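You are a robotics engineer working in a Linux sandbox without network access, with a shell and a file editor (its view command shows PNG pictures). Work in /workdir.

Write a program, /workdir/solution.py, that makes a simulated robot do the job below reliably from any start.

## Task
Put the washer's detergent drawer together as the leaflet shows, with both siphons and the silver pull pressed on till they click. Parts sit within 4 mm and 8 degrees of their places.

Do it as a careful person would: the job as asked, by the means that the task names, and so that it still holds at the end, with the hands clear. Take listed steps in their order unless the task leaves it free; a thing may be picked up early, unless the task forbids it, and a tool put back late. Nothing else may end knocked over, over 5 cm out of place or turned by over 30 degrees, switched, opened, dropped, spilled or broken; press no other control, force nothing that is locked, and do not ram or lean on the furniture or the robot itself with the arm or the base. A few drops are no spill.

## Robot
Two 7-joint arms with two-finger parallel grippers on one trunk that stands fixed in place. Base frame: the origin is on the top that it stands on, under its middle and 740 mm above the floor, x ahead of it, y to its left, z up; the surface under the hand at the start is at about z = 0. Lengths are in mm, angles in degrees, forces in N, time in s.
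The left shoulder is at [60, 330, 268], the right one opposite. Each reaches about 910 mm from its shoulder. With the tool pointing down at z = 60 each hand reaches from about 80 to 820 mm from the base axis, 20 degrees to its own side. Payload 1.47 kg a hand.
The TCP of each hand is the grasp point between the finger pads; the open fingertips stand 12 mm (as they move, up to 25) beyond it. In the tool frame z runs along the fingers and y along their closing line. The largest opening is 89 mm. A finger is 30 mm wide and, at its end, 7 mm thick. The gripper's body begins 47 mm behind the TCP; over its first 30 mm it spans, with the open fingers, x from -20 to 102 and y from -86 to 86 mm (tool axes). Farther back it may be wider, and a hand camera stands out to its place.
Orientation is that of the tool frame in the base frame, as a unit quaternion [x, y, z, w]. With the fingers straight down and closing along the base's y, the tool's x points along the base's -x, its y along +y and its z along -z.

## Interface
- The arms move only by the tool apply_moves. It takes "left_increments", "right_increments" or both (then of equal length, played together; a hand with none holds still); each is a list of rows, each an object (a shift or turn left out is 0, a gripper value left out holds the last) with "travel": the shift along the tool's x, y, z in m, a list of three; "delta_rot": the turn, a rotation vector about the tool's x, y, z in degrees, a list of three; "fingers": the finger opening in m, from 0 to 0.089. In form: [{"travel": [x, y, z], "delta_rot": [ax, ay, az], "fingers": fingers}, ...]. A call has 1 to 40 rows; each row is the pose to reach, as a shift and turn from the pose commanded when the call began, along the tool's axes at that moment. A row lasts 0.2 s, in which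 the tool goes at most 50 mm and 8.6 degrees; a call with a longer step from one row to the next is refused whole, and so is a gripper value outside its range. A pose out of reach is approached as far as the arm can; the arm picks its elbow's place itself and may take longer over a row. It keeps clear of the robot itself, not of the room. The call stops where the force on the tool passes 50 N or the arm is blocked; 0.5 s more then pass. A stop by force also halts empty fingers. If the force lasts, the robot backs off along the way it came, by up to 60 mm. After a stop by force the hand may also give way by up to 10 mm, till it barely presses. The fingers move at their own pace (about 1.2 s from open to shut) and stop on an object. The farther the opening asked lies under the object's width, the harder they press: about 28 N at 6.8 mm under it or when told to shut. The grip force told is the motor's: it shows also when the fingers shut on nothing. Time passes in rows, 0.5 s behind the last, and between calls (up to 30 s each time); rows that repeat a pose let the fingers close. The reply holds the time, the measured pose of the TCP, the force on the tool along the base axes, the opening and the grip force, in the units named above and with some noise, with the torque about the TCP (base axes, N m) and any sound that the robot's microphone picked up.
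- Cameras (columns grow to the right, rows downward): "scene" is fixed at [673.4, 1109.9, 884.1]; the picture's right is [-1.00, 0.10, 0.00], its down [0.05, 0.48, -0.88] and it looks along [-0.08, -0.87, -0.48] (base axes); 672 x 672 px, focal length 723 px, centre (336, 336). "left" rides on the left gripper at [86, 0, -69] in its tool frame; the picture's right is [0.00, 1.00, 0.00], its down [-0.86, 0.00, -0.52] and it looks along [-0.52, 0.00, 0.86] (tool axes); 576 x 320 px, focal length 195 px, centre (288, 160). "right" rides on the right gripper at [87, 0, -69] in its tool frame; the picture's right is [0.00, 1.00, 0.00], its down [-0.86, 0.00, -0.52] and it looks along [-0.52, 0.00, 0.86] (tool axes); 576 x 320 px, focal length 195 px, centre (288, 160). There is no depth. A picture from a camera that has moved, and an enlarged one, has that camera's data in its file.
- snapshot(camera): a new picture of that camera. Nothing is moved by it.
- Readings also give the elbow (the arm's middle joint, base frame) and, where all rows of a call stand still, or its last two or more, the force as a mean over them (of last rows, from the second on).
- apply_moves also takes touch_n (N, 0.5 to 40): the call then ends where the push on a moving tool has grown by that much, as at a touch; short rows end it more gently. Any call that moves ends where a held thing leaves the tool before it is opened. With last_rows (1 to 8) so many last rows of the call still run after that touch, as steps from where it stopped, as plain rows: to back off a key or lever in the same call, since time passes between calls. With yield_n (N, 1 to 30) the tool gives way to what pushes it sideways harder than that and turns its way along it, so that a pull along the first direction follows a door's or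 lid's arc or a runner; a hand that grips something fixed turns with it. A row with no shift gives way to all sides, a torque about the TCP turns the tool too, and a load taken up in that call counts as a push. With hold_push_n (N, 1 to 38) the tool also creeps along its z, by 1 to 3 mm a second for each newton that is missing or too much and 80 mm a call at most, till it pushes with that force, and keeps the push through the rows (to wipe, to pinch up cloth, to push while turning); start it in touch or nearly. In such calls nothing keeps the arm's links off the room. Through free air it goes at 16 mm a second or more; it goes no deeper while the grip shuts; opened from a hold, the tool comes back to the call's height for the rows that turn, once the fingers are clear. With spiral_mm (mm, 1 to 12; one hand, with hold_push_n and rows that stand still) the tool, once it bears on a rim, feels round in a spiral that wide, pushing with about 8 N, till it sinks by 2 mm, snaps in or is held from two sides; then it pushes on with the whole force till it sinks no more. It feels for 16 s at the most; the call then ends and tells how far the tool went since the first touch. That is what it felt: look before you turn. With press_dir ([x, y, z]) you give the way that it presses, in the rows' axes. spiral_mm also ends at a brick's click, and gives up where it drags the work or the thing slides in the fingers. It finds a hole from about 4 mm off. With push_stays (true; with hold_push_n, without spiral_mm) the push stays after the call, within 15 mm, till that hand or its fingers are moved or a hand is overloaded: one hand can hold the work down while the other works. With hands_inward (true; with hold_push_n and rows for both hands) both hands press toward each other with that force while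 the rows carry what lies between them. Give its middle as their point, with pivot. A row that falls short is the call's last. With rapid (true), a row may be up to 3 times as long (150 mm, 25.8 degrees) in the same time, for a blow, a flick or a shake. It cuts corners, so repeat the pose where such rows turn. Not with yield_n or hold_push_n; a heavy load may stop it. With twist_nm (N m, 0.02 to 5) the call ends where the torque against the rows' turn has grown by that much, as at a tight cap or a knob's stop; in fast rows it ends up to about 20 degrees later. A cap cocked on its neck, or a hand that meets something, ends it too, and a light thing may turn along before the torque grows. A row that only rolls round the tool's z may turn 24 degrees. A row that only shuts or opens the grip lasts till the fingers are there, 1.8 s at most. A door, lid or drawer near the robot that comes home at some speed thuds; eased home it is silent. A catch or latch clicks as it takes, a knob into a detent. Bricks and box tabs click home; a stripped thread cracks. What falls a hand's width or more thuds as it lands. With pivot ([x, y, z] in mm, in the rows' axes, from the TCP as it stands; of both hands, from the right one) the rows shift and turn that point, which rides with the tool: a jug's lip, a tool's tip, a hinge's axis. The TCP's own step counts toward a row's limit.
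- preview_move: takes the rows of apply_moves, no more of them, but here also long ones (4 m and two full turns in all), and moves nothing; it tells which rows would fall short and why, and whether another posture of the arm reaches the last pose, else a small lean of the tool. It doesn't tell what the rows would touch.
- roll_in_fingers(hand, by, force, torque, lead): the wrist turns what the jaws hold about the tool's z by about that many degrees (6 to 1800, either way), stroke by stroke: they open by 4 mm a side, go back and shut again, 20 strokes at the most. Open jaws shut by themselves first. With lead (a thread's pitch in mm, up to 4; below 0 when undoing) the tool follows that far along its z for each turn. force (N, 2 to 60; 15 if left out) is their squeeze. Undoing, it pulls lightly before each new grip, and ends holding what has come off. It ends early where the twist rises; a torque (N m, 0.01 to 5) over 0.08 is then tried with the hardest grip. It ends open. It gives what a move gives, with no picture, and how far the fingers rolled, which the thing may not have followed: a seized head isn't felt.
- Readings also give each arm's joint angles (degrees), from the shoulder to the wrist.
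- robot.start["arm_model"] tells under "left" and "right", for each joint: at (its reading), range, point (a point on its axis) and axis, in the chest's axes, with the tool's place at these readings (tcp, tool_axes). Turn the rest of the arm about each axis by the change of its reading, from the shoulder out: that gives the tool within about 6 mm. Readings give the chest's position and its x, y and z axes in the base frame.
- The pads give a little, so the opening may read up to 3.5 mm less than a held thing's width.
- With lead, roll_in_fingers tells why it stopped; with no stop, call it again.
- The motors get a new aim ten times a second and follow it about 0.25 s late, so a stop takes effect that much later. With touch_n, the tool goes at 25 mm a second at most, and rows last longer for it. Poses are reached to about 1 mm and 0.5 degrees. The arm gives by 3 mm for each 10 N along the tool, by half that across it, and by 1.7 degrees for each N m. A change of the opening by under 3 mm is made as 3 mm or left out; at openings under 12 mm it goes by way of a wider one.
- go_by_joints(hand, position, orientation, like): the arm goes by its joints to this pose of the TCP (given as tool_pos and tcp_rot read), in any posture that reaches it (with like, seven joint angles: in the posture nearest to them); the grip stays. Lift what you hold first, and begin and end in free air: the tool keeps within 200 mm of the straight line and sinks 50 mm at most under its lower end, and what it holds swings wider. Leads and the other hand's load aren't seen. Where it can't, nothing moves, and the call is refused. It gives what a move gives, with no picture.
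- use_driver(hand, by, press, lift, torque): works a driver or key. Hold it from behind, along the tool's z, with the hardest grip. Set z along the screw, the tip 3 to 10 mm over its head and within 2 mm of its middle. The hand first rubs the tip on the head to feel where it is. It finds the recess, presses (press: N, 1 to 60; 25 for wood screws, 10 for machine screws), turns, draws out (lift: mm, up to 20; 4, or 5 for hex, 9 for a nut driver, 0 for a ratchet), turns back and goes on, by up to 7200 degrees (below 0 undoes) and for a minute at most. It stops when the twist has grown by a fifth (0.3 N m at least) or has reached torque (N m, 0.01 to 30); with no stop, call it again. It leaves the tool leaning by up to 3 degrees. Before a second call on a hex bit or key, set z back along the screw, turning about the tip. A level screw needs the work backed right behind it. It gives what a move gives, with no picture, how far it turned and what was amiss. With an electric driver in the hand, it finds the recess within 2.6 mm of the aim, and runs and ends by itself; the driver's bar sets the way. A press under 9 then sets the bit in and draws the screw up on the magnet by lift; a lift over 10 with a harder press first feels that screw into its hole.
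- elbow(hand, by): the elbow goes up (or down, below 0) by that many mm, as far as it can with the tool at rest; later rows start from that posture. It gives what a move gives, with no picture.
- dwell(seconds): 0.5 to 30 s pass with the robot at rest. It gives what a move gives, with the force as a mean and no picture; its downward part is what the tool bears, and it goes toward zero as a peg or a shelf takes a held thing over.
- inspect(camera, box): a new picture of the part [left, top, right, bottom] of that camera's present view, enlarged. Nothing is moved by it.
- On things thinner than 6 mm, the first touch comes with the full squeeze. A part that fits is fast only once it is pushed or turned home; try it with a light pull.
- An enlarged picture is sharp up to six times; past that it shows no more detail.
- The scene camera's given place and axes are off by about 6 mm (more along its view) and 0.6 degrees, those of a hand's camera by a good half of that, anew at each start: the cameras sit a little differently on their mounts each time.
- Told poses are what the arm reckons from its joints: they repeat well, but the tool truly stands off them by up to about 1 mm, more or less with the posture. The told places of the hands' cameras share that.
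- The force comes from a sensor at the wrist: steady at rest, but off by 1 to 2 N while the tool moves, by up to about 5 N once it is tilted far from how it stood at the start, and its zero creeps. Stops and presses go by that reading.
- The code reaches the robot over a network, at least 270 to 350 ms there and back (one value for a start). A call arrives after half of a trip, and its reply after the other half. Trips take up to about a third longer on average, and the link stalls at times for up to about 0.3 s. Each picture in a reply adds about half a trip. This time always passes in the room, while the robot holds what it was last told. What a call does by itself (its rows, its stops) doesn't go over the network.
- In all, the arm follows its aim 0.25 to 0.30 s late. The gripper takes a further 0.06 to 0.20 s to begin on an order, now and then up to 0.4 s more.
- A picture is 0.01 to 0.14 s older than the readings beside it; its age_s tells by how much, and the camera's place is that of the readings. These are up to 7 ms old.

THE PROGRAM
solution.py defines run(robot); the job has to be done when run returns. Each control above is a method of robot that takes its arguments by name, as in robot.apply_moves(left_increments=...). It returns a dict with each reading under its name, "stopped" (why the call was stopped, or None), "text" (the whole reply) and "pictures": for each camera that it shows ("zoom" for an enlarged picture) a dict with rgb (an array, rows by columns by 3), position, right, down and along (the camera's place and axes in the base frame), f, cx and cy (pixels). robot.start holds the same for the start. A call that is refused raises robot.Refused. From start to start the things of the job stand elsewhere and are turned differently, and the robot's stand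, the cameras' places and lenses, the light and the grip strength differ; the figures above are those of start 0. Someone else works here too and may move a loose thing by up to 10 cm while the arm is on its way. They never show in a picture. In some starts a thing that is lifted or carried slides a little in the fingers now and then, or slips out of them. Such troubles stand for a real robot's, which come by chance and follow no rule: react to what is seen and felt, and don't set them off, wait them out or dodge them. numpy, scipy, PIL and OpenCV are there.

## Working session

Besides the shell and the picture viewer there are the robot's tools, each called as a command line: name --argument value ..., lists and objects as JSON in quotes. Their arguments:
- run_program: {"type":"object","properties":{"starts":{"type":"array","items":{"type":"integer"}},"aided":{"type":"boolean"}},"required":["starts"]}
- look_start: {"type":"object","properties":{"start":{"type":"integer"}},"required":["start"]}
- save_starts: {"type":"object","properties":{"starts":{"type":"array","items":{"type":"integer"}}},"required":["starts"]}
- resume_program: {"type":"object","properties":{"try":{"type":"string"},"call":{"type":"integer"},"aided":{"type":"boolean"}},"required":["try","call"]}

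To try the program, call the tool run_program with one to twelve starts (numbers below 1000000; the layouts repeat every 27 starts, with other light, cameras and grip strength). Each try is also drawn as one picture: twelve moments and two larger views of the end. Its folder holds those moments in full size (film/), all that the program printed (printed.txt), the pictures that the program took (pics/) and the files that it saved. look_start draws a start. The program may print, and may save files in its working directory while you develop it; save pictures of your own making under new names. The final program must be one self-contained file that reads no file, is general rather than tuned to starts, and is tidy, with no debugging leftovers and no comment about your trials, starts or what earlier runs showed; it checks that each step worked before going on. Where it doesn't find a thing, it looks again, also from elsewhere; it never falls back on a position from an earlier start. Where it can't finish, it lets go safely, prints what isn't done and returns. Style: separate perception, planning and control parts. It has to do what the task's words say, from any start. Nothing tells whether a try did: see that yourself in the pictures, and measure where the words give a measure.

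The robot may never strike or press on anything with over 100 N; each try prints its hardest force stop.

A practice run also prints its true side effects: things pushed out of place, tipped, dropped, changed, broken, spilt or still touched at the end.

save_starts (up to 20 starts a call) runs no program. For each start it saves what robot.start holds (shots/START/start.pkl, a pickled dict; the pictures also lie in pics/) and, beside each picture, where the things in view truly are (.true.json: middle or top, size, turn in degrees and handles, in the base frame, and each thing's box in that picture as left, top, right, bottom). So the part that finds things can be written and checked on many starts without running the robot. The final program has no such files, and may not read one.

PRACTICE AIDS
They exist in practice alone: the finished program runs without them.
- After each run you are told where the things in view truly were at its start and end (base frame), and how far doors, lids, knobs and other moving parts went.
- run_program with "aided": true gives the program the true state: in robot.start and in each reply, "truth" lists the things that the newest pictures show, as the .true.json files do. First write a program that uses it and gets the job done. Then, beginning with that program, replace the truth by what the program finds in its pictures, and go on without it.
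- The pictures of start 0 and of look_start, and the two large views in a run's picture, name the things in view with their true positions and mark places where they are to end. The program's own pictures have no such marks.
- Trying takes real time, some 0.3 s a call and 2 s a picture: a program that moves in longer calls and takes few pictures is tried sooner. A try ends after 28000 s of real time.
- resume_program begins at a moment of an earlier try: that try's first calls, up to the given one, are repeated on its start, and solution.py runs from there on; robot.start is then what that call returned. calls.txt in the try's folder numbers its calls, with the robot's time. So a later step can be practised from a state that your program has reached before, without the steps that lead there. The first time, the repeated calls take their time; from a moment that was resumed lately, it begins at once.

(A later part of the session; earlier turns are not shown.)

```bash
cd /workdir && cat src/geom.py src/parts.py
```

```text
"""Assembles the washer's detergent drawer. Lengths are in mm, angles in degrees, poses are 4 x 4 matrices."""
import collections
import contextlib
import functools
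import itertools
from dataclasses import dataclass, field, replace

import cv2
import numpy as np
from scipy.spatial.transform import Rotation

cv2.setNumThreads(1)

# ======================================================================================================================
# Geometry
# ======================================================================================================================
X, Y, Z = np.eye(3)


def unit(v):
    v = np.asarray(v, float)
    return v / np.maximum(np.linalg.norm(v, axis=-1, keepdims=True), 1e-12)


def cross(a, b):
    return a[..., [1, 2, 0]] * b[..., [2, 0, 1]] - a[..., [2, 0, 1]] * b[..., [1, 2, 0]]


def turn(axis, by=1.0):
    """Rotation matrix of the rotation vector axis * by."""
    return Rotation.from_rotvec(np.asarray(axis, float) * by, degrees=True).as_matrix()


def rotvec(rot):
    return Rotation.from_matrix(rot).as_rotvec(degrees=True)


def pose(position=(0, 0, 0), rot=None):
    out = np.eye(4)
    out[:3, 3] = position
    if rot is not None:
        out[:3, :3] = rot
    return out


def inverse(t):
    return pose(-t[:3, :3].T @ t[:3, 3], t[:3, :3].T)


def apply(t, points):
    return np.asarray(points, float) @ t[:3, :3].T + t[:3, 3]


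def shifted(t, by):
    return pose(t[:3, 3] + by, t[:3, :3])


def nudged(t, twist):
    """The pose shifted by twist[:3] and turned about its own origin by twist[3:], both in the outer frame."""
    return pose(t[:3, 3] + twist[:3], turn(twist[3:]) @ t[:3, :3])


def twist_between(a, b):
    return np.r_[b[:3, 3] - a[:3, 3], rotvec(b[:3, :3] @ a[:3, :3].T)]


def gap(a, b):
    """Distance and angle between two poses."""
    twist = twist_between(a, b)
    return np.linalg.norm(twist[:3]), np.linalg.norm(twist[3:])


def yaw_of(t):
    return np.degrees(np.arctan2(t[1, 0], t[0, 0]))


def angle(a, b):
    return np.degrees(np.arccos(np.clip(np.dot(a, b), -1, 1)))


class Box:
    """A block given by its extents, optionally placed by a pose; `bevel` rounds its edges (along x, y and z)."""

    def __init__(self, xs, ys, zs, bevel=0.3, at=None):
        limits = np.sort(np.array([xs, ys, zs], float), axis=1)
        self.half = (limits[:, 1] - limits[:, 0]) / 2
        self.frame = (np.eye(4) if at is None else at) @ pose(limits.mean(axis=1))
        self.bevel = np.broadcast_to(bevel, 3)

    def planes(self):
        normals = np.vstack([self.frame[:3, :3].T, -self.frame[:3, :3].T])
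        return normals, normals @ self.frame[:3, 3] + np.tile(self.half, 2)

    def distance(self, points):
        over = np.abs(apply(inverse(self.frame), points)) - self.half
        return np.linalg.norm(np.maximum(over, 0), axis=-1) + np.minimum(over.max(axis=-1), 0)

    def skin(self, step):
        axes = [np.linspace(-h, h, int(np.ceil(2 * h / step)) + 1) for h in self.half]
        grid = np.stack(np.meshgrid(*axes), -1).reshape(-1, 3)
        return apply(self.frame, grid[(np.abs(grid) >= self.half - 1e-6).any(axis=1)])

    def edges(self, step):
        """Rows of: centre of the rounding, tangent, both faces' normals, radius, limb side (0 for a true edge)."""
        rows, axes = [], self.frame[:3, :3].T
        for k, (a, b) in itertools.product(range(3), itertools.product((-1, 1), repeat=2)):
            i, j, r = (k + 1) % 3, (k + 2) % 3, self.bevel[k]
            length = max(self.half[k] - max(self.bevel[i], self.bevel[j]), 0)
            count = max(int(2 * length / step + 0.6), 2 if length > 0.8 else 0)
            for s in ((np.arange(count) + 0.5) / max(count, 1) * 2 - 1) * length:
                centre = s * axes[k] + a * (self.half[i] - r) * axes[i] + b * (self.half[j] - r) * axes[j]
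                rows.append(np.r_[self.frame[:3, 3] + centre, axes[k], a * axes[i], b * axes[j], r, 0])
        return rows


class Rod:
    """An upright cylinder."""

    def __init__(self, x, y, radius, zs, bevel=0.3):
        self.centre = np.array([x, y, np.mean(zs)])
        self.radius, self.half, self.bevel = radius, abs(zs[1] - zs[0]) / 2, bevel

    @staticmethod
    def _ring(count):
        angles = np.arange(count) * 2 * np.pi / count
        return np.c_[np.cos(angles), np.sin(angles), 0 * angles]

    def planes(self):
        normals = np.vstack([self._ring(12), Z, -Z])
        return normals, normals @ self.centre + np.r_[np.full(12, 0.965 * self.radius), self.half, self.half]

    def distance(self, points):
        d = points - self.centre
        over = np.stack([np.hypot(d[..., 0], d[..., 1]) - self.radius, np.abs(d[..., 2]) - self.half], -1)
        return np.linalg.norm(np.maximum(over, 0), axis=-1) + np.minimum(over.max(axis=-1), 0)

    def skin(self, step):
        ring = self._ring(max(8, int(2 * np.pi * self.radius / step))) * self.radius
        heights = np.linspace(-self.half, self.half, int(np.ceil(2 * self.half / step)) + 1)
        return self.centre + np.vstack([ring + h * Z for h in heights] + [self.half * Z, -self.half * Z])

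    def edges(self, step):
        rows, r = [], self.bevel
        for out, end in itertools.product(self._ring(2 * int(np.pi * self.radius / step + 3.77)), (-1, 1)):
            centre = self.centre + (self.radius - r) * out + end * (self.half - r) * Z
            rows.append(np.r_[centre, cross(Z, out), out, end * Z, r, 0])
        count = int(2 * self.half / step + 0.77)
        for s, side in itertools.product(((np.arange(count) + 0.5) / count * 2 - 1) * (self.half - r), (-1, 1)):
            rows.append(np.r_[self.centre + s * Z, Z, X, Y, self.radius, side])
        return rows


class Shape:
    """A union of convex solids; of a pale one, the faces that look up are brighter than what shows beside them."""

    def __init__(self, solids, step=3.0, pale=False):
        self.solids, self.step, self.pale = solids, step, pale
        planes = [s.planes() for s in solids]
        self.normals = np.vstack([n for n, _ in planes]).astype(np.float32)
        self.offsets = np.concatenate([d for _, d in planes]).astype(np.float32)
        self.first_plane = np.cumsum([0] + [len(d) for _, d in planes[:-1]])
        self.skin = np.vstack([s.skin(6.0) for s in solids])
        self.low, self.high = self.skin.min(axis=0), self.skin.max(axis=0)
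        self.middle = (self.low + self.high) / 2
        self.radius = np.linalg.norm(self.skin - self.middle, axis=1).max()
        self._edges = None

    def distance(self, points):
        return np.min([s.distance(points) for s in self.solids], axis=0)

    @property
    def edges(self):
        """Samples of the convex edges and round limbs that lie on the union's surface."""
        if self._edges is None:
            rows = np.array([row for s in self.solids for row in s.edges(self.step)])
            centre, n1, n2, r, limb = rows[:, :3], rows[:, 6:9], rows[:, 9:12], rows[:, 12:13], rows[:, 13] != 0
            corner = centre + r * (n1 + n2)
            beside = [corner + 0.1 * (a * n1 + b * n2) for a, b in ((1, 1), (1, -1), (-1, 1))]
            free = np.all([self.distance(p) > 0 for p in beside], axis=0)
            self._edges = rows[np.where(limb, self.distance(centre + (r + 0.1) * X) > 0, free)]
        return self._edges

    def pierced(self, eye, points, beyond=False):
        """Whether the lines of sight from eye to the points (or on past them) pass through the shape."""
        room = self.offsets - self.normals @ eye.astype(np.float32)
        rate = (points - eye).astype(np.float32) @ self.normals.T
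        with np.errstate(divide="ignore", invalid="ignore"):
            at = room / rate
        enter = np.maximum.reduceat(np.where(rate < 0, at, 0), self.first_plane, axis=1)
        leave = np.minimum.reduceat(np.where(rate >= 0, at, np.inf), self.first_plane, axis=1)
        return (np.maximum(enter, 0) < np.minimum(leave, np.inf if beyond else 1)).any(axis=1)

    def visible_edges(self, eye):
        """Points, tangents and outward directions of the edges seen from eye, and which of them are outline."""
        e = self.edges
        centre, tangent, n1, n2, r, side = e[:, :3], e[:, 3:6], e[:, 6:9], e[:, 9:12], e[:, 12:13], e[:, 13]
        sight = unit(eye - centre)
        across = unit(cross(tangent, sight))
        f1, f2, limb = (n1 * sight).sum(1), (n2 * sight).sum(1), side != 0
        across *= np.where(limb, side, np.sign((across * (n1 + n2)).sum(1)))[:, None]
        contour = limb | (f1 * f2 < 0)
        points = centre + r * np.where(contour[:, None], across, unit(n1 + n2))
        probe = np.where(limb[:, None], centre + (r + 0.2) * across, centre + (r + 0.1) * (n1 + n2))
        crease = (np.minimum(f1, f2) > 0) & (r[:, 0] < 2)
        index = np.flatnonzero((contour | crease) & (np.abs((tangent * sight).sum(1)) < 0.97))
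        index = index[~self.pierced(eye, probe[index])]
        outline = contour[index] & ~self.pierced(eye, probe[index] + 0.6 * across[index], beyond=True)
        return points[index], tangent[index], across[index], outline, index


# ======================================================================================================================
# The things of the job
# ======================================================================================================================
SIDES = (-1, 1)
BOARD_TOP = 8
TABLE_MIDDLE = np.array([450, 0, 0])


def _both(low, high):
    return (low, high), (-low, -high)


def _tube(outer, inner, zs, bevel):
    """The four walls of a rectangular tube, given by its outer and inner half sizes."""
    return ([Box((-outer[0], outer[0]), ys, zs, bevel) for ys in _both(inner[1], outer[1])]
            + [Box(xs, (-inner[1], inner[1]), zs, bevel) for xs in _both(inner[0], outer[0])])


def _shell():
    """Its frame: x across the lanes, y from the front wall to the posts, z up from its underside."""
    solids = _tube((85, 115), (82, 112), (0, 40), 0.3) + [Box((-82, 82), (-112, 112), (0, 4))]
    solids += [Box((x, x + 3), (-112, 112), (3, 40)) for x in (-18, 35)]
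    for y, walls in ((70, (-82, -22)), (2, (-82, -22)), (-25, (38, 78))):
        solids += [Box((x, x + 4), (y + s * 2.6, y + s * 5.6), (3, 38), 0.5) for x in walls for s in SIDES]
    solids += [Box((-15, 35), (y - 1.5, y + 1.5), (27, 40), 0.5) for y in (-102.8, -13.2)]
    solids += [Box((x, x + 4), (-101.3, -14.7), (3, 33)) for x in (-15, 31)]
    solids += [Box((-70, -30), (y - 1.5, y + 1.5), (3, 12), 0.5) for y in (-85.3, -30.7)]
    for x, y, r in ((10, 78, 5), (60, 55, 7)):
        solids += [Rod(x, y, r, (8, 35), 1.5), Rod(x, y, r + 3.5, (3, 8))]
    return Shape(solids + [Box((3, 17), (23, 27), (3, 32), 0.8)], pale=True)


def _board(half_width, rails):
    """A wooden board with rails, each given as middle, half length, half thickness and top."""
    return Shape([Box((-half_width, half_width), (-130, 130), (0, BOARD_TOP))]
                 + [Box((x - a, x + a), (y - b, y + b), (BOARD_TOP, top)) for x, y, a, b, top in rails], 6.0)


def _leaflet():
    sheet = Box((-210, 210), (0, 3), (0, 301), at=pose((0, -98, 4), turn(X, -30)))
    return Shape([sheet, Box((-210, 210), (-95, 96), (0, 2))], 8.0)


def _siphon(radius):
    return Shape([Rod(0, 0, radius, (0, 38), 0.2), Rod(0, 0, radius + 1.8, (38, 48), 1.2)], 2.0)


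def _flap(half_width):
    return Shape([Box((-half_width, half_width), (-1.9, 1.9), (0, 53.6), 0.8)], 2.5)


def _sieve():
    frame = [Box(xs, (-1.9, 1.9), (0, 53.6), 0.6) for xs in _both(24, 31)]
    frame += [Box((-25, 25), (-1.9, 1.9), zs, 0.6) for zs in ((0, 4.5), (38, 53.6))]
    return Shape(frame + [Box((-25, 25), (-0.5, 0.5), (4, 39))], 2.5)


def _catch():
    return Shape(_tube((10.6, 5.75), (7.6, 2.75), (0, 36), 0.3) + [Box((-13, 13), (-8, 8), (36, 48), 1.4)], 2.0)


def _cup():
    return Shape(_tube((30.5, 25), (27.5, 22), (4, 48), (1, 1, 4.3)) + [Box((-30.5, 30.5), (-25, 25), (0, 9), 4.3)])


def _cover():
    return Shape([Box((-24.3, 24.3), (-42.5, 42.5), (0, 4)), Box((-3, 3), (-16, 16), (4, 22), 1.0)], 2.5)


def _panel():
    """Its back face lies in y = 0, with the hooks behind it."""
    solids = [Box((-95, 95), (-14, 0), (0, 58), 1.0)]
    solids += [Box(xs, (-14, 0), (55, 70), 1.0) for xs in _both(50.2, 95)]
    for xs in _both(61, 81):
        solids += [Box(xs, (0, 7.7), (40, 45), 0.5), Box(xs, (4.2, 7.7), (20, 41), 0.5)]
    return Shape(solids, pale=True)


def _pull():
    """A channel that opens downward, with its lip toward -y."""
    legs = [Box((-49, 49), ys, (0, 12)) for ys in _both(7.8, 10.8)]
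    return Shape(legs + [Box((-49, 49), (-10.8, 10.8), (10, 22), 1.5), Box((-40, 40), (-20.8, -9), (17, 22), 1.5)], 2.5)


@dataclass(eq=False)
class Pinch:
    """Two opposite faces to hold a part by: a spot midway between them, their normal and their distance."""
    spot: tuple
    axis: np.ndarray
    width: float
    cost: float = 0.0
    depths: tuple = (2, 4, 6)  # how far the fingertips may go past the spot


@dataclass(eq=False)
class Thing:
    name: str
    shape: Shape
    colour: str
    rests: tuple = (np.eye(3),)  # the ways that it can lie, the handiest first
    twins: int = 1  # it looks the same at so many turns about its z
    pose: np.ndarray = None

    @property
    def middle(self):
        return apply(self.pose, self.shape.middle)

    def eased(self, at):
        """The rotation of a pose, eased into the nearest way that the thing can lie."""
        spins = np.linspace(0, 360, self.twins if self.twins < 3 else 120, endpoint=False)
        ups = [at[:3, :3] @ turn(Z, spin) @ rest[2] for rest in self.rests for spin in spins]
        up = max(ups, key=lambda v: v[2])
        return turn(unit(cross(up, Z)), angle(up, Z)) @ at[:3, :3]


@dataclass(eq=False)
class Part(Thing):
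    pinches: list = field(default_factory=list)
    board: Thing = None  # on or near which it is laid out
    base: Thing = None  # what it is fitted to
    seat: tuple = (0, 0, 0)  # in the frame of its base
    lead_in: float = 0.0  # how far over its seat it begins to engage
    guided: float = 12.0  # how far over its seat it can no longer miss it
    stand_off: tuple = (0, 0, 0)  # where it passes beside its seat on the way down to there
    crown: tuple = None  # where to press it, if not on the middle of its top
    clicks: bool = False
    mark: str = None  # the detail that tells which way round it is, where its outline doesn't
    tried: list = field(default_factory=list)  # the tool poses at which it was to be taken so far
    held: bool = False
    stuck: bool = False
    clicked: bool = False
    fitted: bool = False

    def misfit(self, at=None):
        """How far it is, or would be at a pose, from its seat: aside, above, and in its turn."""
        local = inverse(self.base.pose) @ (self.pose if at is None else at)
        x, y, z = apply(local, self.shape.middle) - self.shape.middle - self.seat
        spins = [0, 180][:self.twins] if self.twins < 3 else [yaw_of(local)]
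        return np.hypot(x, y), z, min(gap(local, pose(rot=turn(Z, spin)))[1] for spin in spins)

    def seated(self):
        aside, above, by = self.misfit()
        return aside < 2.5 and abs(above) < 2.8 and by < 5

    def engaged(self, at=None):
        aside, above, by = self.misfit(at)
        return aside < 4 and -4 < above < max(self.lead_in - 2, 6) and by < 10


def drawer():
    """The shell, the things that stand around it, and the parts in the order of the leaflet."""
    up, lying, over = np.eye(3), turn(X, 90), turn(X, 180)

    def siphon(colour, radius, seat):
        pinches = [Pinch((0, 0, 42), X, 2 * radius + 3.6, 0, (3, 5, 7))]
        pinches += [Pinch((0, 0, z), X, 2 * radius, 2, (3, 5, 7)) for z in (21, 9)] + [Pinch((0, 0, 24), Z, 48, 6)]
        return Part(f"{colour} siphon", _siphon(radius), colour, (up, turn(X, 87), over), 24,
                    pinches=pinches, seat=seat, lead_in=27, guided=20, clicks=True)

    def flap(name, colour, shape, seat):
        half = shape.high[0]
        pinches = [Pinch((0, 0, 46), Y, 3.8), Pinch((0, 0, 26.8), Z, 53.6, 6, (0, 3, 6))]
        pinches += [Pinch((s * (half - 8), 0, z), Y, 3.8, 4) for s in SIDES for z in (46, 8)]
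        pinches += [Pinch((0, 0, z), X, 2 * half, cost, (0, 3, 6)) for z, cost in ((45, 5), (27, 6), (9, 7))]
        return Part(name, shape, colour, (up, lying, turn(Y, 90)), 2, pinches=pinches, seat=seat, lead_in=36,
                    mark="ribs")

    catch_pinches = [Pinch((x, 0, 42), Y, 16, abs(x) / 4) for x in (0, -8, 8)]
    catch_pinches += [Pinch((0, y, 42), X, 26, 1 + abs(y) / 2) for y in (0, -4, 4)]
    catch_pinches += [Pinch((0, 0, z), axis, width, 5) for z in (20, 8) for axis, width in ((X, 21.2), (Y, 11.5))]
    catch_pinches += [Pinch((x, 0, 24), Z, 48, 7) for x in (0, -6, 6)]
    cup_pinches = [Pinch((0, 0, z), axis, width, cost + 4 * (z < 40)) for z in (40, 12)
                   for axis, width, cost in ((Y, 50, 0), (X, 61, 1))]
    cup_pinches += [Pinch((0, s * 23.5, 41), Y, 3, 3) for s in SIDES] + [Pinch((s * 29, 0, 41), X, 3, 4) for s in SIDES]
    panel_pinches = [Pinch((x, -7, 50), Y, 14, abs(x) / 12) for x in (0, -25, 25)]
    panel_pinches += [Pinch((s * 72.6, -7, 64), X, 44.8, 7, (-4, -2, 0, 3)) for s in SIDES]
    panel_pinches += [Pinch((x, -7, 29), Z, 58, 6 + abs(x) / 12) for x in (0, -25, 25)]
    panel_pinches += [Pinch((s * 72, -7, 35), Z, 70, 12) for s in SIDES]
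    pull_pinches = [Pinch((0, -5, 19.5), Y, 31.6, 0, (6, 9, 12)), Pinch((0, -17.5, 19.5), X, 80, 12, (1, 2.5, 4))]
    for x in (0, -36, 36):
        pull_pinches += [Pinch((x, y, 11), Z, 22, cost + abs(x) / 100) for y, cost in ((-6, 1), (7, 3))]
        pull_pinches += [Pinch((x, 0, 5), Y, 21.6, 2 + abs(x) / 100)]
    parts = [
        siphon("pink", 10.8, (60, 55, 8)),
        siphon("blue", 8.8, (10, 78, 8)),
        Part("release catch", _catch(), "green", (up, turn(X, 87), turn(Y, 86), over), 2, seat=(10, 25, 4), lead_in=28,
             pinches=catch_pinches),
        flap("orange flap", "orange", _flap(21), (60, -25, 4)),
        flap("teal flap", "teal", _flap(31), (-50, 2, 4)),
        flap("dark sieve", "dark", _sieve(), (-50, 70, 4)),
        Part("slotted cover", _cover(), "yellow", (up, turn(Y, 25), turn(Y, 138)), 2, seat=(10, -58, 33),
             lead_in=7, guided=3,
             pinches=[Pinch((0, 0, 16), X, 6), Pinch((0, 0, 13), Y, 32, 4), Pinch((0, 0, 2), X, 48.6, 8),
                      *(Pinch((x, 0, 2), Y, 85, 9) for x in (0, -15, 15))]),
        Part("gel cup", _cup(), "purple", (up, lying, turn(Y, 90), over), 2, seat=(-50, -58, 4), lead_in=36,
             pinches=cup_pinches, mark="rim"),
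        Part("front panel", _panel(), "white", (up, lying, turn(X, -90)), seat=(0, -114.9, 1), lead_in=20, stand_off=(0, -3.5, 0),
             crown=(0, -7, 58), pinches=panel_pinches, mark="hooks"),
        Part("silver pull", _pull(), "silver", (up, turn(X, -90), turn(X, 55), over), seat=(0, -7, 48), lead_in=22,
             guided=6, pinches=pull_pinches, clicks=True)]
    insert_rails = [(-50, -85 + s * 4.5, 15, 2, 22) for s in SIDES] + [(50, y, 25, 3, 16) for y in (50, 100)]
    panel_rails = [(x, -75 + s * 4.5, 20, 2, 22) for x in (-50, 50) for s in SIDES]
    panel_rails += [(0, y, 50, 2.5, 22) for y in (85, 105)]
    around = [Thing("leaflet", _leaflet(), "white"), Thing("insert board", _board(100, insert_rails), "wood"),
              Thing("panel board", _board(105, panel_rails), "wood")]
    shell = Thing("shell", _shell(), "white")
    for part in parts:
        part.board = around[2 if part.colour in ("teal", "dark", "white", "silver") else 1]
        part.base = parts[-2] if part is parts[-1] else shell
    return shell, around, parts


CAMERA = pose((86, 0, -69), np.c_[Y, (-0.857, 0, -0.516), (-0.516, 0, 0.857)])
FULL_OPENING = 89.0
NARROW = 14  # the opening at which the fingers hide least


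def fingertip(width):
    """How far the fingertips stand beyond the tool point at this opening."""
    return 24.6 - 55 + np.sqrt(55 ** 2 - (width / 2 - 9.5) ** 2)


def finger_solids(width):
    half, tip, solids = width / 2, fingertip(width), []
    for x, y0, y1, z0, z1 in ((15, 0, 7, 0, 39), (7.5, 6, 12, 9, 40), (13, 2, 17, 39, 54), (13, -4, 45, 54, 82)):
        solids += [Box((-x, x), ys, (tip - z1, tip - z0)) for ys in _both(half + y0, half + y1)]
    return solids


def finger_links(width):
    """What else of the gripper shows in its own camera."""
    half, tip = width / 2, fingertip(width)
    links = [Box((-11, 11), ys, (max(tip - 70, -50), tip - 45)) for ys in _both(half - 4, half + 36)]
    return links + [Box((10, 31), (-55, 55), (-50, -45))]


@functools.cache
def gripper_shape(width):
    return Shape(finger_solids(width)[:6] + finger_links(width))


def hand_solids(width):
    """The gripper, its camera and the wrist, in the tool frame."""
    return finger_solids(width) + [
        Box((-23, 31), (-55, 55), (-150, -45)), Box((-62, -23), (-21, 21), (-129, -76)),
        Box((69, 116), (-19, 19), (-104, -60)), Box((31, 90), (-15, 15), (-128, -84)), Rod(0, 0, 48, (-260, -140))]


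@functools.cache
def hand_shape(width):
    return Shape(hand_solids(width))


@functools.cache
def hand_skin(width, tips_only=False):
    solids = hand_solids(width)
    return np.vstack([solid.skin(4.0 if k < 4 else 10.0) for k, solid in enumerate(solids[:4] if tips_only else solids)])
```

```bash
cd /workdir && cat src/vision.py
```

```text
# ======================================================================================================================
# Perception
# ======================================================================================================================
FAINT_EDGE = 0.04
# How far a guessed pose may be off, in shifts and turns: of a camera's mount, of a part, of a thing flat on the table.
MOUNT_PLAY = (5, 5, 5, 0.5, 0.5, 0.5)
LOOSE = (8, 8, 8, 12, 12, 12)
FLAT = (8, 8, 0.01, 0.01, 0.01, 5)
# Hue, its spread, and the saturations at which a colour begins and is full.
HUES = {"pink": (20, 20, 0.08, 0.2), "purple": (68, 18, 0.1, 0.25), "blue": (138, 22, 0.15, 0.3),
        "teal": (190, 16, 0.15, 0.3), "green": (232, 16, 0.15, 0.35), "yellow": (277, 9, 0.25, 0.5),
        "orange": (298, 12, 0.45, 0.75), "wood": (300, 20, 0.08, 0.18)}
COLOURLESS = {"white", "silver", "dark"}


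def _ramp(value, zero, one):
    return np.clip((value - zero) / (one - zero), 0, 1)


class View:
    """A picture from a hand's camera, whose told place is corrected by that hand's `mount`."""

    def __init__(self, picture, hand):
        self.hand, self.tool, self.other_arm = hand, hand.tool, []
        self.gripper = Thing("gripper", gripper_shape(round(hand.width)), "dark", pose=hand.tool)
        self.loads = [replace(hand.part)] if hand.part else []
        if other := hand.other:
            self.loads.append(Thing("other hand", hand_shape(round(other.width)), "dark", pose=other.tool))
            self.other_arm = [Box(*np.add.outer(ball, (-55, 55))) for ball in other.arm.forward(other.joints)[1][:9]]
        self.f, self.centre = picture["f"], np.array([picture["cx"], picture["cy"]]) - 0.5
        axes = np.array([picture["right"], picture["down"], picture["along"]]).T
        self.told = pose(picture["position"], Rotation.from_matrix(axes).as_matrix())
        self.rgb, self.size = picture["rgb"], np.array(picture["rgb"].shape[1::-1])
        self._masked_with = self._clear = None

    @property
    def camera(self):
        return self.told @ self.hand.mount

    def project(self, points):
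        q = apply(inverse(self.camera), points)
        return self.centre + self.f * q[..., :2] / np.maximum(q[..., 2:], 8)

    def depth(self, points):
        return apply(inverse(self.camera), points)[..., 2]

    def grain(self, point):
        """The size of a pixel at this point."""
        return max(self.depth(point), 40) / self.f

    def silhouette(self, solids, at, margin):
        mask = np.zeros(self.size[::-1], np.uint8)
        for solid in solids:
            points = apply(at, solid.skin(400.0))
            if self.depth(points).min() < 8:
                points = apply(at, solid.skin(15.0))
                points = points[self.depth(points) > 8]
            if not len(points):
                continue
            hull = cv2.convexHull(np.clip(self.project(points), -9000, 9000).round().astype(np.int32))
            cv2.fillConvexPoly(mask, hull, 1)
            cv2.polylines(mask, [hull], True, 1, 1 + 2 * int(margin))
        return mask > 0

    def drawing(self, thing):
        """Where the thing's edges run in the picture."""
        mask = np.zeros(self.size[::-1], np.uint8)
        points, tangents, *_ = thing.shape.visible_edges(apply(inverse(thing.pose), self.camera[:3, 3]))
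        ends = self.project(apply(thing.pose, points[:, None] + 0.6 * thing.shape.step * np.stack([tangents, -tangents], 1)))
        return cv2.polylines(mask, np.clip(ends, -9000, 9000).round().astype(np.int32), False, 1, 1 + int(self.f / 150)) > 0

    @property
    def clear(self):
        """Where neither the gripper nor the other arm covers the picture."""
        if self._masked_with is not self.hand.mount:
            covered = self.silhouette(self.gripper.shape.solids, self.tool, 2 + self.f / 100)
            covered |= self.silhouette(self.other_arm, np.eye(4), 0)
            self._masked_with, self._clear = self.hand.mount, ~covered
        return self._clear

    def tones(self):
        return np.log(cv2.GaussianBlur(self.rgb.astype(np.float32), (0, 0), 0.8) + 20)

    def chroma(self):
        """Red and blue against green."""
        return self.tones[..., ::2] - self.tones[..., 1:2]

    def likeness(self, colour):
        """How well each pixel has a colour, from 0 to 1."""
        red, blue = cv2.split(self.chroma() - self.hand.white)
        saturation, hue = cv2.cartToPolar(red, blue, angleInDegrees=True)
        if colour in HUES:
            middle, spread, faint, full = HUES[colour]
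            return _ramp(np.abs((hue - middle + 180) % 360 - 180), 1.5 * spread, spread) * _ramp(saturation, faint, full)
        light = self.tones[..., 1] - np.percentile(self.tones[::4, ::4, 1], 60)
        if colour == "dark":
            return _ramp(light, 0.35, -0.1) * _ramp(saturation, 0.45, 0.2)
        return _ramp(saturation, 0.28, 0.14) * _ramp(light, -0.6, 0.3)

    def grain_lines(self):
        """Each pixel's edge as a vector of twice its angle, so that clutter cancels out in a blur."""
        gx, gy = (cv2.Sobel(self.tones, cv2.CV_32F, *order, scale=1 / 8) for order in ((1, 0), (0, 1)))
        xx, yy, xy = (cv2.transform(a * b, np.ones((1, 3))) for a, b in ((gx, gx), (gy, gy), (gx, gy)))
        return np.dstack([xx - yy, 2 * xy]) / (xx + yy + (2 * FAINT_EDGE) ** 2)[..., None]

    def shows(self, points):
        """Which points lie in the picture and clear of the gripper; at the fingers they may be in front of it."""
        pixels, local = self.project(points), apply(inverse(self.tool), points)
        x, y = np.clip(pixels.round(), 0, self.size - 1).astype(int).T
        clear = self.clear[y, x]
        doubtful = ~clear & (np.abs(local) < (70, 100, 75)).all(axis=1)
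        if doubtful.any():
            eye = apply(inverse(self.tool), self.camera[:3, 3])
            clear[doubtful] = ~self.gripper.shape.pierced(eye, local[doubtful] + 1.5 * (X + Z))
            clear[doubtful] &= ~self.gripper.shape.pierced(eye, local[doubtful] - 1.5 * (X + Z))
        return clear & ((pixels > 2) & (pixels < self.size - 3)).all(axis=1)


def _sample(image, pixels):
    return cv2.remap(image, pixels.astype(np.float32), None, cv2.INTER_LINEAR, borderMode=cv2.BORDER_REPLICATE)


@dataclass
class Match:
    """Points on a thing's edges, the picture's normals to them, and how far off and how plain the picture's edges are."""
    view: View
    points: np.ndarray
    normals: np.ndarray
    offsets: np.ndarray
    strengths: np.ndarray
    outline: np.ndarray


def match_edges(view, shape, at, reach, others):
    """Looks for the picture's edges within about `reach` mm of those that the shape would show at this pose."""
    eye = view.camera[:3, 3]
    points, tangents, outward, outline, index = shape.visible_edges(apply(inverse(at), eye))
    keep = view.shows(apply(at, points))
    for other in (*others, *view.loads):
        if keep.any() and other.shape is not shape:
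            local = inverse(other.pose)
            keep[keep] = ~other.shape.pierced(apply(local, eye), apply(local @ at, points[keep]))
    if not keep.any():
        return None
    points, tangents, outward = apply(at, points[keep]), tangents[keep] @ at[:3, :3].T, outward[keep] @ at[:3, :3].T
    pixels = view.project(points)
    along = unit(view.project(points + 0.1 * tangents) - pixels)
    normals = along[:, ::-1] * (1, -1)
    normals *= np.sign(((view.project(points + 0.1 * outward) - pixels) * normals).sum(1))[:, None]
    sigma = max(reach / view.grain(points.mean(axis=0)), 1.0)
    steps = np.arange(-int(2.5 * sigma + 3), int(2.5 * sigma + 3) + 1)
    lines = pixels[:, None] + steps[:, None] * normals[:, None]
    profiles = sum(_sample(view.tones, lines + k * along[:, None]) for k in (-2.5, 0, 2.5)) / 3
    change, steps = (profiles[:, 2:] - profiles[:, :-2]) / 2, steps[1:-1]
    slope = np.linalg.norm(change, axis=2)
    if shape.pale:
        faces = shape.edges[index[keep], 6:12].reshape(-1, 2, 3) @ at[:3, :3].T
        brighter = ((view.project(points - 0.1 * faces.sum(axis=1) * (1, 1, 0)) - pixels) * normals).sum(1)
        slope *= change.sum(axis=2) * (brighter * (faces[..., 2].max(axis=1) > 0.95))[:, None] >= 0
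    peaks = np.zeros_like(slope)
    peaks[:, 1:-1] = slope[:, 1:-1] * ((slope[:, 1:-1] >= slope[:, 2:]) & (slope[:, 1:-1] > slope[:, :-2]))
    plain = peaks ** 2 / (peaks ** 2 + FAINT_EDGE ** 2)
    best = np.clip((np.sqrt(plain * peaks / (peaks + 0.2)) * np.exp(-0.5 * (steps / sigma) ** 2)).argmax(axis=1), 1, len(steps) - 2)
    rows = np.arange(len(best))
    a, b, c = (slope[rows, best + k] for k in (-1, 0, 1))
    offsets = steps[best] + np.clip(0.5 * (a - c) / np.minimum(a - 2 * b + c, -1e-6), -1, 1)
    return Match(view, points, normals, offsets, plain[rows, best], outline[keep])


def _jacobians(match, pivot):
    """How the edge points move along their normals (in pixels) with a twist of the thing, and of the camera."""
    camera = match.view.camera
    q = apply(inverse(camera), match.points)
    n = match.normals
    g = np.c_[n, -(n * q[:, :2]).sum(1) / q[:, 2]] * match.view.f / q[:, 2:]
    world = g @ camera[:3, :3].T
    return np.c_[world, np.radians(cross(match.points - pivot, world))], -np.c_[g, np.radians(cross(q, g))]


def _solve(jacobian, offsets, weights, noise, stiffness, pull):
    """The step that best explains the offsets, with little heed to those far off, against a Gaussian prior."""
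    step = np.zeros(len(pull))
    for _ in range(5):
        heed = weights / (1 + ((offsets - jacobian @ step) / noise) ** 2) ** 2 / noise ** 2
        step = np.linalg.solve(jacobian.T @ (jacobian * heed[:, None]) + stiffness,
                               jacobian.T @ (heed * offsets) + stiffness @ pull)
    return step


def fit(shape, guess, views, play, reaches, others=(), axes=np.eye(3), hands=(), trust=np.inf):
    """Moves a shape from a guessed pose onto the pictures' edges, and corrects the mounts of `hands` along with it.

    `play` tells how far the guess may be off, in shifts and turns along `axes`. A picture counts as no more than
    `trust` separate measurements.
    """
    at, centre = guess, pose(shape.middle)
    frame = np.kron(np.eye(2), axes)
    stiffness = np.diag(np.r_[np.zeros(6), np.tile(1 / np.array(MOUNT_PLAY) ** 2, len(hands))])
    stiffness[:6, :6] = frame @ np.diag(1 / np.array(play, float) ** 2) @ frame.T
    for reach in reaches:
        matches = [m for m in (match_edges(view, shape, at, reach, others) for view in views) if m]
        if not matches:
            break
        pivot, rows, noise = apply(at, shape.middle), [], []
        for m in matches:
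            by_thing, by_camera = _jacobians(m, pivot)
            rows.append(np.hstack([by_thing] + [by_camera * (hand is m.view.hand) for hand in hands]))
            noise.append(np.full(len(by_thing), np.hypot(0.8 * reach / m.view.grain(pivot), 0.7)))
        pull = np.concatenate([twist_between(at @ centre, guess @ centre)]
                              + [twist_between(np.eye(4), inverse(hand.mount)) for hand in hands])
        weights = np.concatenate([m.strengths * min(0.3, trust / (m.strengths.sum() + 1)) for m in matches])
        step = _solve(np.vstack(rows), np.concatenate([m.offsets for m in matches]), weights, np.concatenate(noise),
                      stiffness, pull)
        at = nudged(at @ centre, step[:6]) @ inverse(centre)
        for hand, twist in zip(hands, step[6:].reshape(-1, 6)):
            hand.mount = hand.mount @ nudged(np.eye(4), twist)
    return at


def support(shape, at, views, others=(), reach=0.5):
    """The share of the shape's edges in view that the pictures bear out, and how many samples were in view."""
    hits, weights = 0.0, 0.0
    for view in views:
        m = match_edges(view, shape, at, reach, others)
        if m:
            sigma = np.hypot(reach / view.grain(m.points.mean(axis=0)), 0.6)
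            weight = np.where(m.outline, 1.0, 0.5)
            hits += (weight * m.strengths * np.exp(-0.5 * (m.offsets / sigma) ** 2)).sum()
            weights += weight.sum()
    return hits / (weights + 5), weights


def _blur(layers, sigma):
    """Blurred maps of edge vectors with the colour's gradient, and of colour with openness; and their shrinkage."""
    shrink = 2 ** int(np.clip(np.log2(sigma / 1.5), 0, 4))
    small = cv2.resize(layers, None, fx=1 / shrink, fy=1 / shrink, interpolation=cv2.INTER_AREA)
    small = cv2.GaussianBlur(small, (0, 0), sigma / shrink)
    lines = small[..., :2] * max(1.0, 0.7 * sigma)
    lines /= np.maximum(np.hypot(lines[..., :1], lines[..., 1:]), 1)
    colour = small[..., 2] / np.maximum(small[..., 3], 0.05)
    slope = [-2.5 * sigma / shrink * g * small[..., 3] for g in np.gradient(colour)[::-1]]
    return np.dstack([lines] + slope).astype(np.float32), small[..., 2:].copy(), shrink


class Probe:
    """Scores many poses of a thing at once, by blurred maps of the pictures' edges and of the thing's colour."""

    def __init__(self, thing, views, others):
        self.thing, self.views, self.maps = thing, views, [{} for _ in views]
        shape = thing.shape
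        seen = np.zeros(len(shape.edges))
        for rest, (a, b) in itertools.product(thing.rests, ((0, 0.1), (1, 0.3), (-1, -0.3), (0.3, -1), (-0.3, 1))):
            seen[shape.visible_edges(shape.middle + 900 * rest.T @ (0.7 * a, 0.7 * b, 1))[4]] += 1
        rng = np.random.default_rng(0)
        e = shape.edges[np.argsort(rng.random(len(seen)) ** (1 / (seen + 1e-6)))[-int(70 + shape.radius):]]
        tangents, n1, n2, self.sides = e[:, 3:6], e[:, 6:9], e[:, 9:12], e[:, 13].astype(np.float32)
        points = e[:, :3] + 0.7 * e[:, 12:13] * (n1 + n2) * (self.sides == 0)[:, None]
        bulge = ((shape.skin @ unit(n1 + n2).T).max(axis=0) - (points * unit(n1 + n2)).sum(1))
        self.on_hull = ((bulge < 4) | (self.sides != 0)).astype(np.float32)
        self.limbs = (e[:, 12] * self.sides).astype(np.float32)
        self.points = np.c_[points, np.ones(len(e))].T.astype(np.float32)
        self.lines = np.c_[cross(points, tangents), tangents].T.astype(np.float32)
        self.faces = [np.c_[n, -(n * points).sum(1)].T.astype(np.float32) for n in (n1, n2, cross(n1 + n2, tangents))]
        body = shape.skin[rng.choice(len(shape.skin), 24)]
        self.body = np.c_[shape.middle + 0.9 * (body - shape.middle), np.ones(24)].T.astype(np.float32)
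        self.layers = [self._layers(view, others) for view in views]

    def _layers(self, view, others):
        """Maps of the edges and the colour that no known thing accounts for, and of where the thing could show."""
        free, edges, colour = view.clear.copy(), view.grain_lines(), view.likeness(self.thing.colour)
        for other in (*others, *view.loads):
            if other.name == "leaflet" or other in view.loads or other.colour == self.thing.colour == "wood":
                free &= ~view.silhouette(other.shape.solids, other.pose, 1)
            elif other.colour == self.thing.colour or {other.colour, self.thing.colour} <= COLOURLESS:
                colour *= ~view.silhouette(other.shape.solids, other.pose, 1)
            if other.colour != "wood":
                edges *= ~view.drawing(other)[..., None]
        return np.dstack([edges, colour, np.ones(free.shape, np.float32)]) * free[..., None]

    def _blurred(self, k, sigma):
        """A view's maps at about this blur; the last two are kept."""
        sigma, kept = 1.3 ** round(np.log(max(sigma, 1.0)) / np.log(1.3)), self.maps[k]
        kept[sigma] = kept.pop(sigma, None) or _blur(self.layers[k], sigma)
        if len(kept) > 2:
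            del kept[next(iter(kept))]
        return kept[sigma]

    def _pixels(self, view, q, shrink):
        scale = view.f / shrink / np.maximum(q[:, 2], 30)
        cx, cy = ((view.centre + 0.5) / shrink - 0.5).tolist()
        return q[:, 0] * scale + cx, q[:, 1] * scale + cy, scale

    def _view_sums(self, k, poses, blur):
        view = self.views[k]
        local = (inverse(view.camera) @ poses)[:, :3].astype(np.float32)
        rot, shift = local[..., :3], local[..., 3]
        lines, colours, shrink = self._blurred(k, blur * view.f / max(np.median(shift[:, 2]), 60))
        x, y, scale = self._pixels(view, (local.reshape(-1, 4) @ self.points).reshape(len(poses), 3, -1), shrink)
        skew = cross(shift[:, None], rot.transpose(0, 2, 1)).transpose(0, 2, 1)
        nx, ny = (np.c_[rot[:, i], skew[:, i]] @ self.lines for i in (0, 1))
        norm = 1 / (np.hypot(nx, ny) + 1e-3)
        nx, ny = nx * norm, ny * norm
        eye = np.c_[-np.einsum("nij,ni->nj", rot, shift), np.ones(len(poses), np.float32)]
        f1, f2, outward = (eye @ face for face in self.faces)
        limb = self.sides != 0
        x, y = x + nx * self.limbs * scale, y + ny * self.limbs * scale
        found = cv2.remap(lines, x, y, cv2.INTER_LINEAR)
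        free = cv2.remap(colours, x, y, cv2.INTER_LINEAR)[..., 1]
        shown, rim = limb | (f1 > 0) | (f2 > 0), (limb | (f1 * f2 < 0)) * self.on_hull
        agree = (found[..., 0] * (nx * nx - ny * ny) + found[..., 1] * 2 * nx * ny) * shown
        contrast = (found[..., 2] * nx + found[..., 3] * ny) * np.where(limb, self.sides, np.sign(outward)) * rim
        x, y, _ = self._pixels(view, (local.reshape(-1, 4) @ self.body).reshape(len(poses), 3, -1), shrink)
        fill = cv2.remap(colours, x, y, cv2.INTER_LINEAR)
        return np.array([[a.mean(axis=1) for a in sums] for sums in (
            (agree, contrast, fill[..., 0]), (free * shown + 0.07, free * rim + 0.03, fill[..., 1] + 0.1))])

    def scores(self, poses, blur):
        sums = np.zeros((2, 3, len(poses)))
        middles = poses[:, :3, :3] @ self.thing.shape.middle + poses[:, :3, 3]
        for k, view in enumerate(self.views):
            beyond = (np.abs(view.project(middles) - view.size / 2) - view.size / 2).max(axis=1)
            shown = np.flatnonzero(beyond < 0.5 * self.thing.shape.radius * view.f / 300)
            for rows in np.array_split(shown, len(shown) // 800 + 1) if len(shown) else ():
                sums[..., rows] += self._view_sums(k, poses[rows], blur)
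        heed = (0.8, 0.1, 0.1) if self.thing.colour in ("silver", "dark") else (0.45, 0.3, 0.25)
        doubt = np.array([[0.3], [0.12], [0.5]]) * max(1, len(self.views) / 5)
        sunk = np.maximum(-3 - (poses[:, 2].astype(np.float32) @ self.points).min(axis=1), 0)
        return heed @ (sums[0] / (sums[1] + doubt)) - sunk / 80

    def tint(self, at):
        """How much of the thing's colour shows where the upper half of it would be."""
        points = apply(at, self.body[:3].T)
        points = points[points[:, 2] >= np.median(points[:, 2])]
        sums = sum(_sample(layers, view.project(points)[None])[0, view.shows(points), 2:].sum(axis=0)
                   for view, layers in zip(self.views, self.layers))
        return sums[0] / (sums[1] + 1)

    def interest(self, points):
        """How much of the thing's colour, with edges to it, shows around each point."""
        total, seen = np.zeros(len(points)), np.full(len(points), 0.5)
        for view, layers in zip(self.views, self.layers):
            near = cv2.dilate(layers[..., 2].copy(), np.ones((3, 3), np.uint8))
            marks = np.dstack([np.hypot(layers[..., 0], layers[..., 1]) * near, layers[..., 3]])
            pixels = view.project(points)
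            inside = view.shows(points)
            if inside.any():
                size = 3 + int(1.6 * self.thing.shape.radius / view.grain(points[inside].mean(axis=0)))
                x, y = pixels[inside].astype(int).T
                marks = cv2.blur(marks, (size, size))[y, x]
                total[inside] += marks[:, 0]
                seen[inside] += marks[:, 1]
        return total / seen

    def climb(self, poses, blur, freedoms):
        """One step uphill for each pose, in those of its shifts and turns that are free."""
        middle, rows = self.thing.shape.middle, np.arange(len(poses))
        stride = 0.6 * blur * np.repeat([1, np.degrees(1.4 / self.thing.shape.radius)], 3)

        def moved(steps):
            twists = steps * stride
            out = np.repeat(poses[:, None], steps.shape[1], axis=1)
            spins = Rotation.from_rotvec(twists[..., 3:].reshape(-1, 3), degrees=True).as_matrix()
            out[..., :3, :3] = spins.reshape(len(poses), -1, 3, 3) @ out[..., :3, :3]
            out[..., :3, 3] += twists[..., :3] + (poses[:, None, :3, :3] - out[..., :3, :3]) @ middle
            return out, self.scores(out.reshape(-1, 4, 4), blur).reshape(len(poses), -1)

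        axes = np.eye(6)[list(freedoms)]
        near, near_scores = moved(np.tile(np.vstack([axes, -axes]), (len(poses), 1, 1)))
        uphill = unit((near_scores[:, :len(axes)] - near_scores[:, len(axes):]) @ axes)
        far, far_scores = moved(uphill[:, None] * np.array([0, 0.5, 1.2, 2.2])[:, None])
        scores = np.c_[near_scores, far_scores]
        best = scores.argmax(axis=1)
        return np.concatenate([near, far], axis=1)[rows, best], scores[rows, best]


def _distinct(thing, poses, scores, apart, count):
    """The best poses that differ from each other in place or turn."""
    order = np.argsort(-scores)[:4000]
    poses, kept = poses[order], []
    middles = poses[:, :3, :3] @ thing.shape.middle + poses[:, :3, 3]
    while len(poses) and len(kept) < count:
        kept.append(poses[0])
        axis, roll = poses[:, :3, 2] @ poses[0, :3, 2], poses[:, :3, 0] @ poses[0, :3, 0]
        roll = roll if thing.twins == 1 else np.abs(roll) if thing.twins == 2 else axis
        other = (np.linalg.norm(middles - middles[0], axis=1) > apart) | (np.minimum(axis, roll) < 0.92)
        poses, middles = poses[other], middles[other]
    return np.array(kept)


def _laid(thing, at, floors):
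    """The pose eased into the nearest way of lying, on each of the floors."""
    rot = thing.eased(at)
    level = pose(apply(at, thing.shape.middle) - rot @ thing.shape.middle, rot)
    lowest = apply(level, thing.shape.skin)[:, 2].min()
    return [shifted(level, (floor - lowest) * Z) for floor in floors if abs(floor - lowest) < 7]


def _off_support(points, known):
    """How deep the points reach into the table or a board, or how far they float from everything, beyond a small error."""
    floor = np.zeros(len(points))
    for board in (t for t in known if t.colour == "wood"):
        floor[(np.abs(apply(inverse(board.pose), points)[:, :2]) < board.shape.high[:2] - 4).all(axis=1)] = BOARD_TOP
    height = (points[:, 2] - floor).min()
    if height < 4:
        return max(-height - 2.5, 0)
    return max(min([height] + [t.shape.distance(apply(inverse(t.pose), points)).min() for t in known]) - 4, 0)


def _candidates(probe, cells, ways, blur, freedoms, count):
    """The poses that the probe rates best, starting from each way of lying on each cell."""
    thing, shape, starts = probe.thing, probe.thing.shape, []
    for way in ways:
        sweep = 360 / thing.twins if abs(way[2, 2]) > 0.99 else 360
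        lift = ((shape.middle - shape.skin) @ way[2]).max()
        for yaw in np.arange(0, sweep, np.degrees(1.4 * blur / shape.radius)):
            poses = np.tile(pose(rot=turn(Z, yaw) @ way), (len(cells), 1, 1))
            poses[:, :3, 3] = cells + lift * Z - poses[0, :3, :3] @ shape.middle
            starts.append(poses)
    starts = np.concatenate(starts)
    poses = _distinct(thing, starts, probe.scores(starts, blur), 2.2 * blur, 24 + 2 * count)
    for shrink, spare in ((1, 4), (0.7, 2.2), (0.5, 1), (0.35, 0.4), (0.22, 0)):
        for _ in range(3):
            poses, scores = probe.climb(poses, shrink * blur, freedoms)
        poses = _distinct(thing, poses, scores + 0.7 * probe.scores(poses, blur), blur, int(count + max(count, 8) * spare))
    return list(poses)


def search(thing, views, centres, radius, known, floors=(5,), hints=()):
    """The pose of a thing within `radius` of one of the `centres` that the pictures bear out best, and its support."""
    shape, loose = thing.shape, isinstance(thing, Part)
    carried, probe = loose and bool(thing.tried), Probe(thing, views, known)
    blur = float(np.clip(shape.radius / 7, 4, 14))
    centres = np.atleast_2d(centres)[:, :2]
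    spans = [np.arange(along.min() - radius, along.max() + radius + 1, 1.4 * blur) for along in centres.T]
    cells = np.stack(np.meshgrid(*spans, floors), -1).reshape(-1, 3)
    cells = cells[np.linalg.norm(cells[:, None, :2] - centres, axis=2).min(axis=1) <= radius]
    cells[:, 0] = np.maximum(cells[:, 0], 100)  # in front of the robot
    interest = probe.interest(cells + shape.middle[2] * Z)
    order = np.argsort(-interest)
    ends = [min(most, (interest >= share * interest.max()).sum()) for share, most in ((0.4, 2500), (0.2, 5000))]
    cells, faint = cells[order[:ends[0]]], cells[order[ends[0]:ends[1]]]
    poses = _candidates(probe, cells, thing.rests, blur, range(6) if loose else (0, 1, 5), 10 if loose else 5)
    if thing.colour == "silver" and len(faint):  # a mirror may show dark
        poses += _candidates(probe, faint, thing.rests, blur, range(6), 10)
    if carried and radius < 50:  # it may have fallen: each way of lying, and of leaning on something, gets its chance
        for rest in thing.rests:
            poses += _candidates(probe, cells, [rest], blur, (0, 1, 2, 5), 3)
            poses += _candidates(probe, cells, [turn(axis, 30) @ rest for axis in (X, -X, Y, -Y)], blur, range(6), 2)

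    def tried(guess, reaches):
        at = fit(shape, guess, views, LOOSE if loose else FLAT, reaches, known)
        share, count = support(shape, at, views, known)
        rank = (share + probe.scores(at[None], 1.5)[0]) * (count + 1) ** 0.1
        if not loose:
            return rank, at, share
        # Most parts stand upright, few lean on something, and one that is in its seat shows less of itself.
        resting = angle(at[2, :3], thing.eased(at)[2]) < 5
        likely = 0.12 * (at[2, 2] > 0.98) + 0.08 * resting + 0.35 * (carried and thing.engaged(at))
        doubt = _off_support(apply(at, shape.skin), known) / 20 + (thing.colour in HUES) * max(0.4 - probe.tint(at), 0)
        return rank + likely - doubt, at, share - doubt

    if not loose:
        hints = [pose(at[:3, 3] * (1, 1, 0), turn(Z, yaw_of(at))) for at in hints]
    if carried:
        hints = [*hints, *(thing.base.pose @ pose(thing.seat + k * thing.lead_in / 4 * Z) for k in range(3))]
    results = sorted((tried(guess, (2, 1.4, 1, 0.7, 0.5)) for guess in [*poses, *hints]), key=lambda r: -r[0])
    if loose:
        best = results[0][1]
        beside = [shifted(best, side * axis * shape.radius / 13) for side in SIDES for axis in best[:3, :3].T]
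        results += [tried(guess, (2, 1.4, 1, 0.7, 0.5)) for guess in beside]
        results += [tried(guess, (1, 0.7, 0.5, 0.4)) for r in results[:3] for guess in _laid(thing, r[1], (0, BOARD_TOP))]
    DEBUG[:] = sorted(results, key=lambda r: -r[0])  # dev
    return max(results, key=lambda r: r[0])[1:]
DEBUG = []  # dev
```

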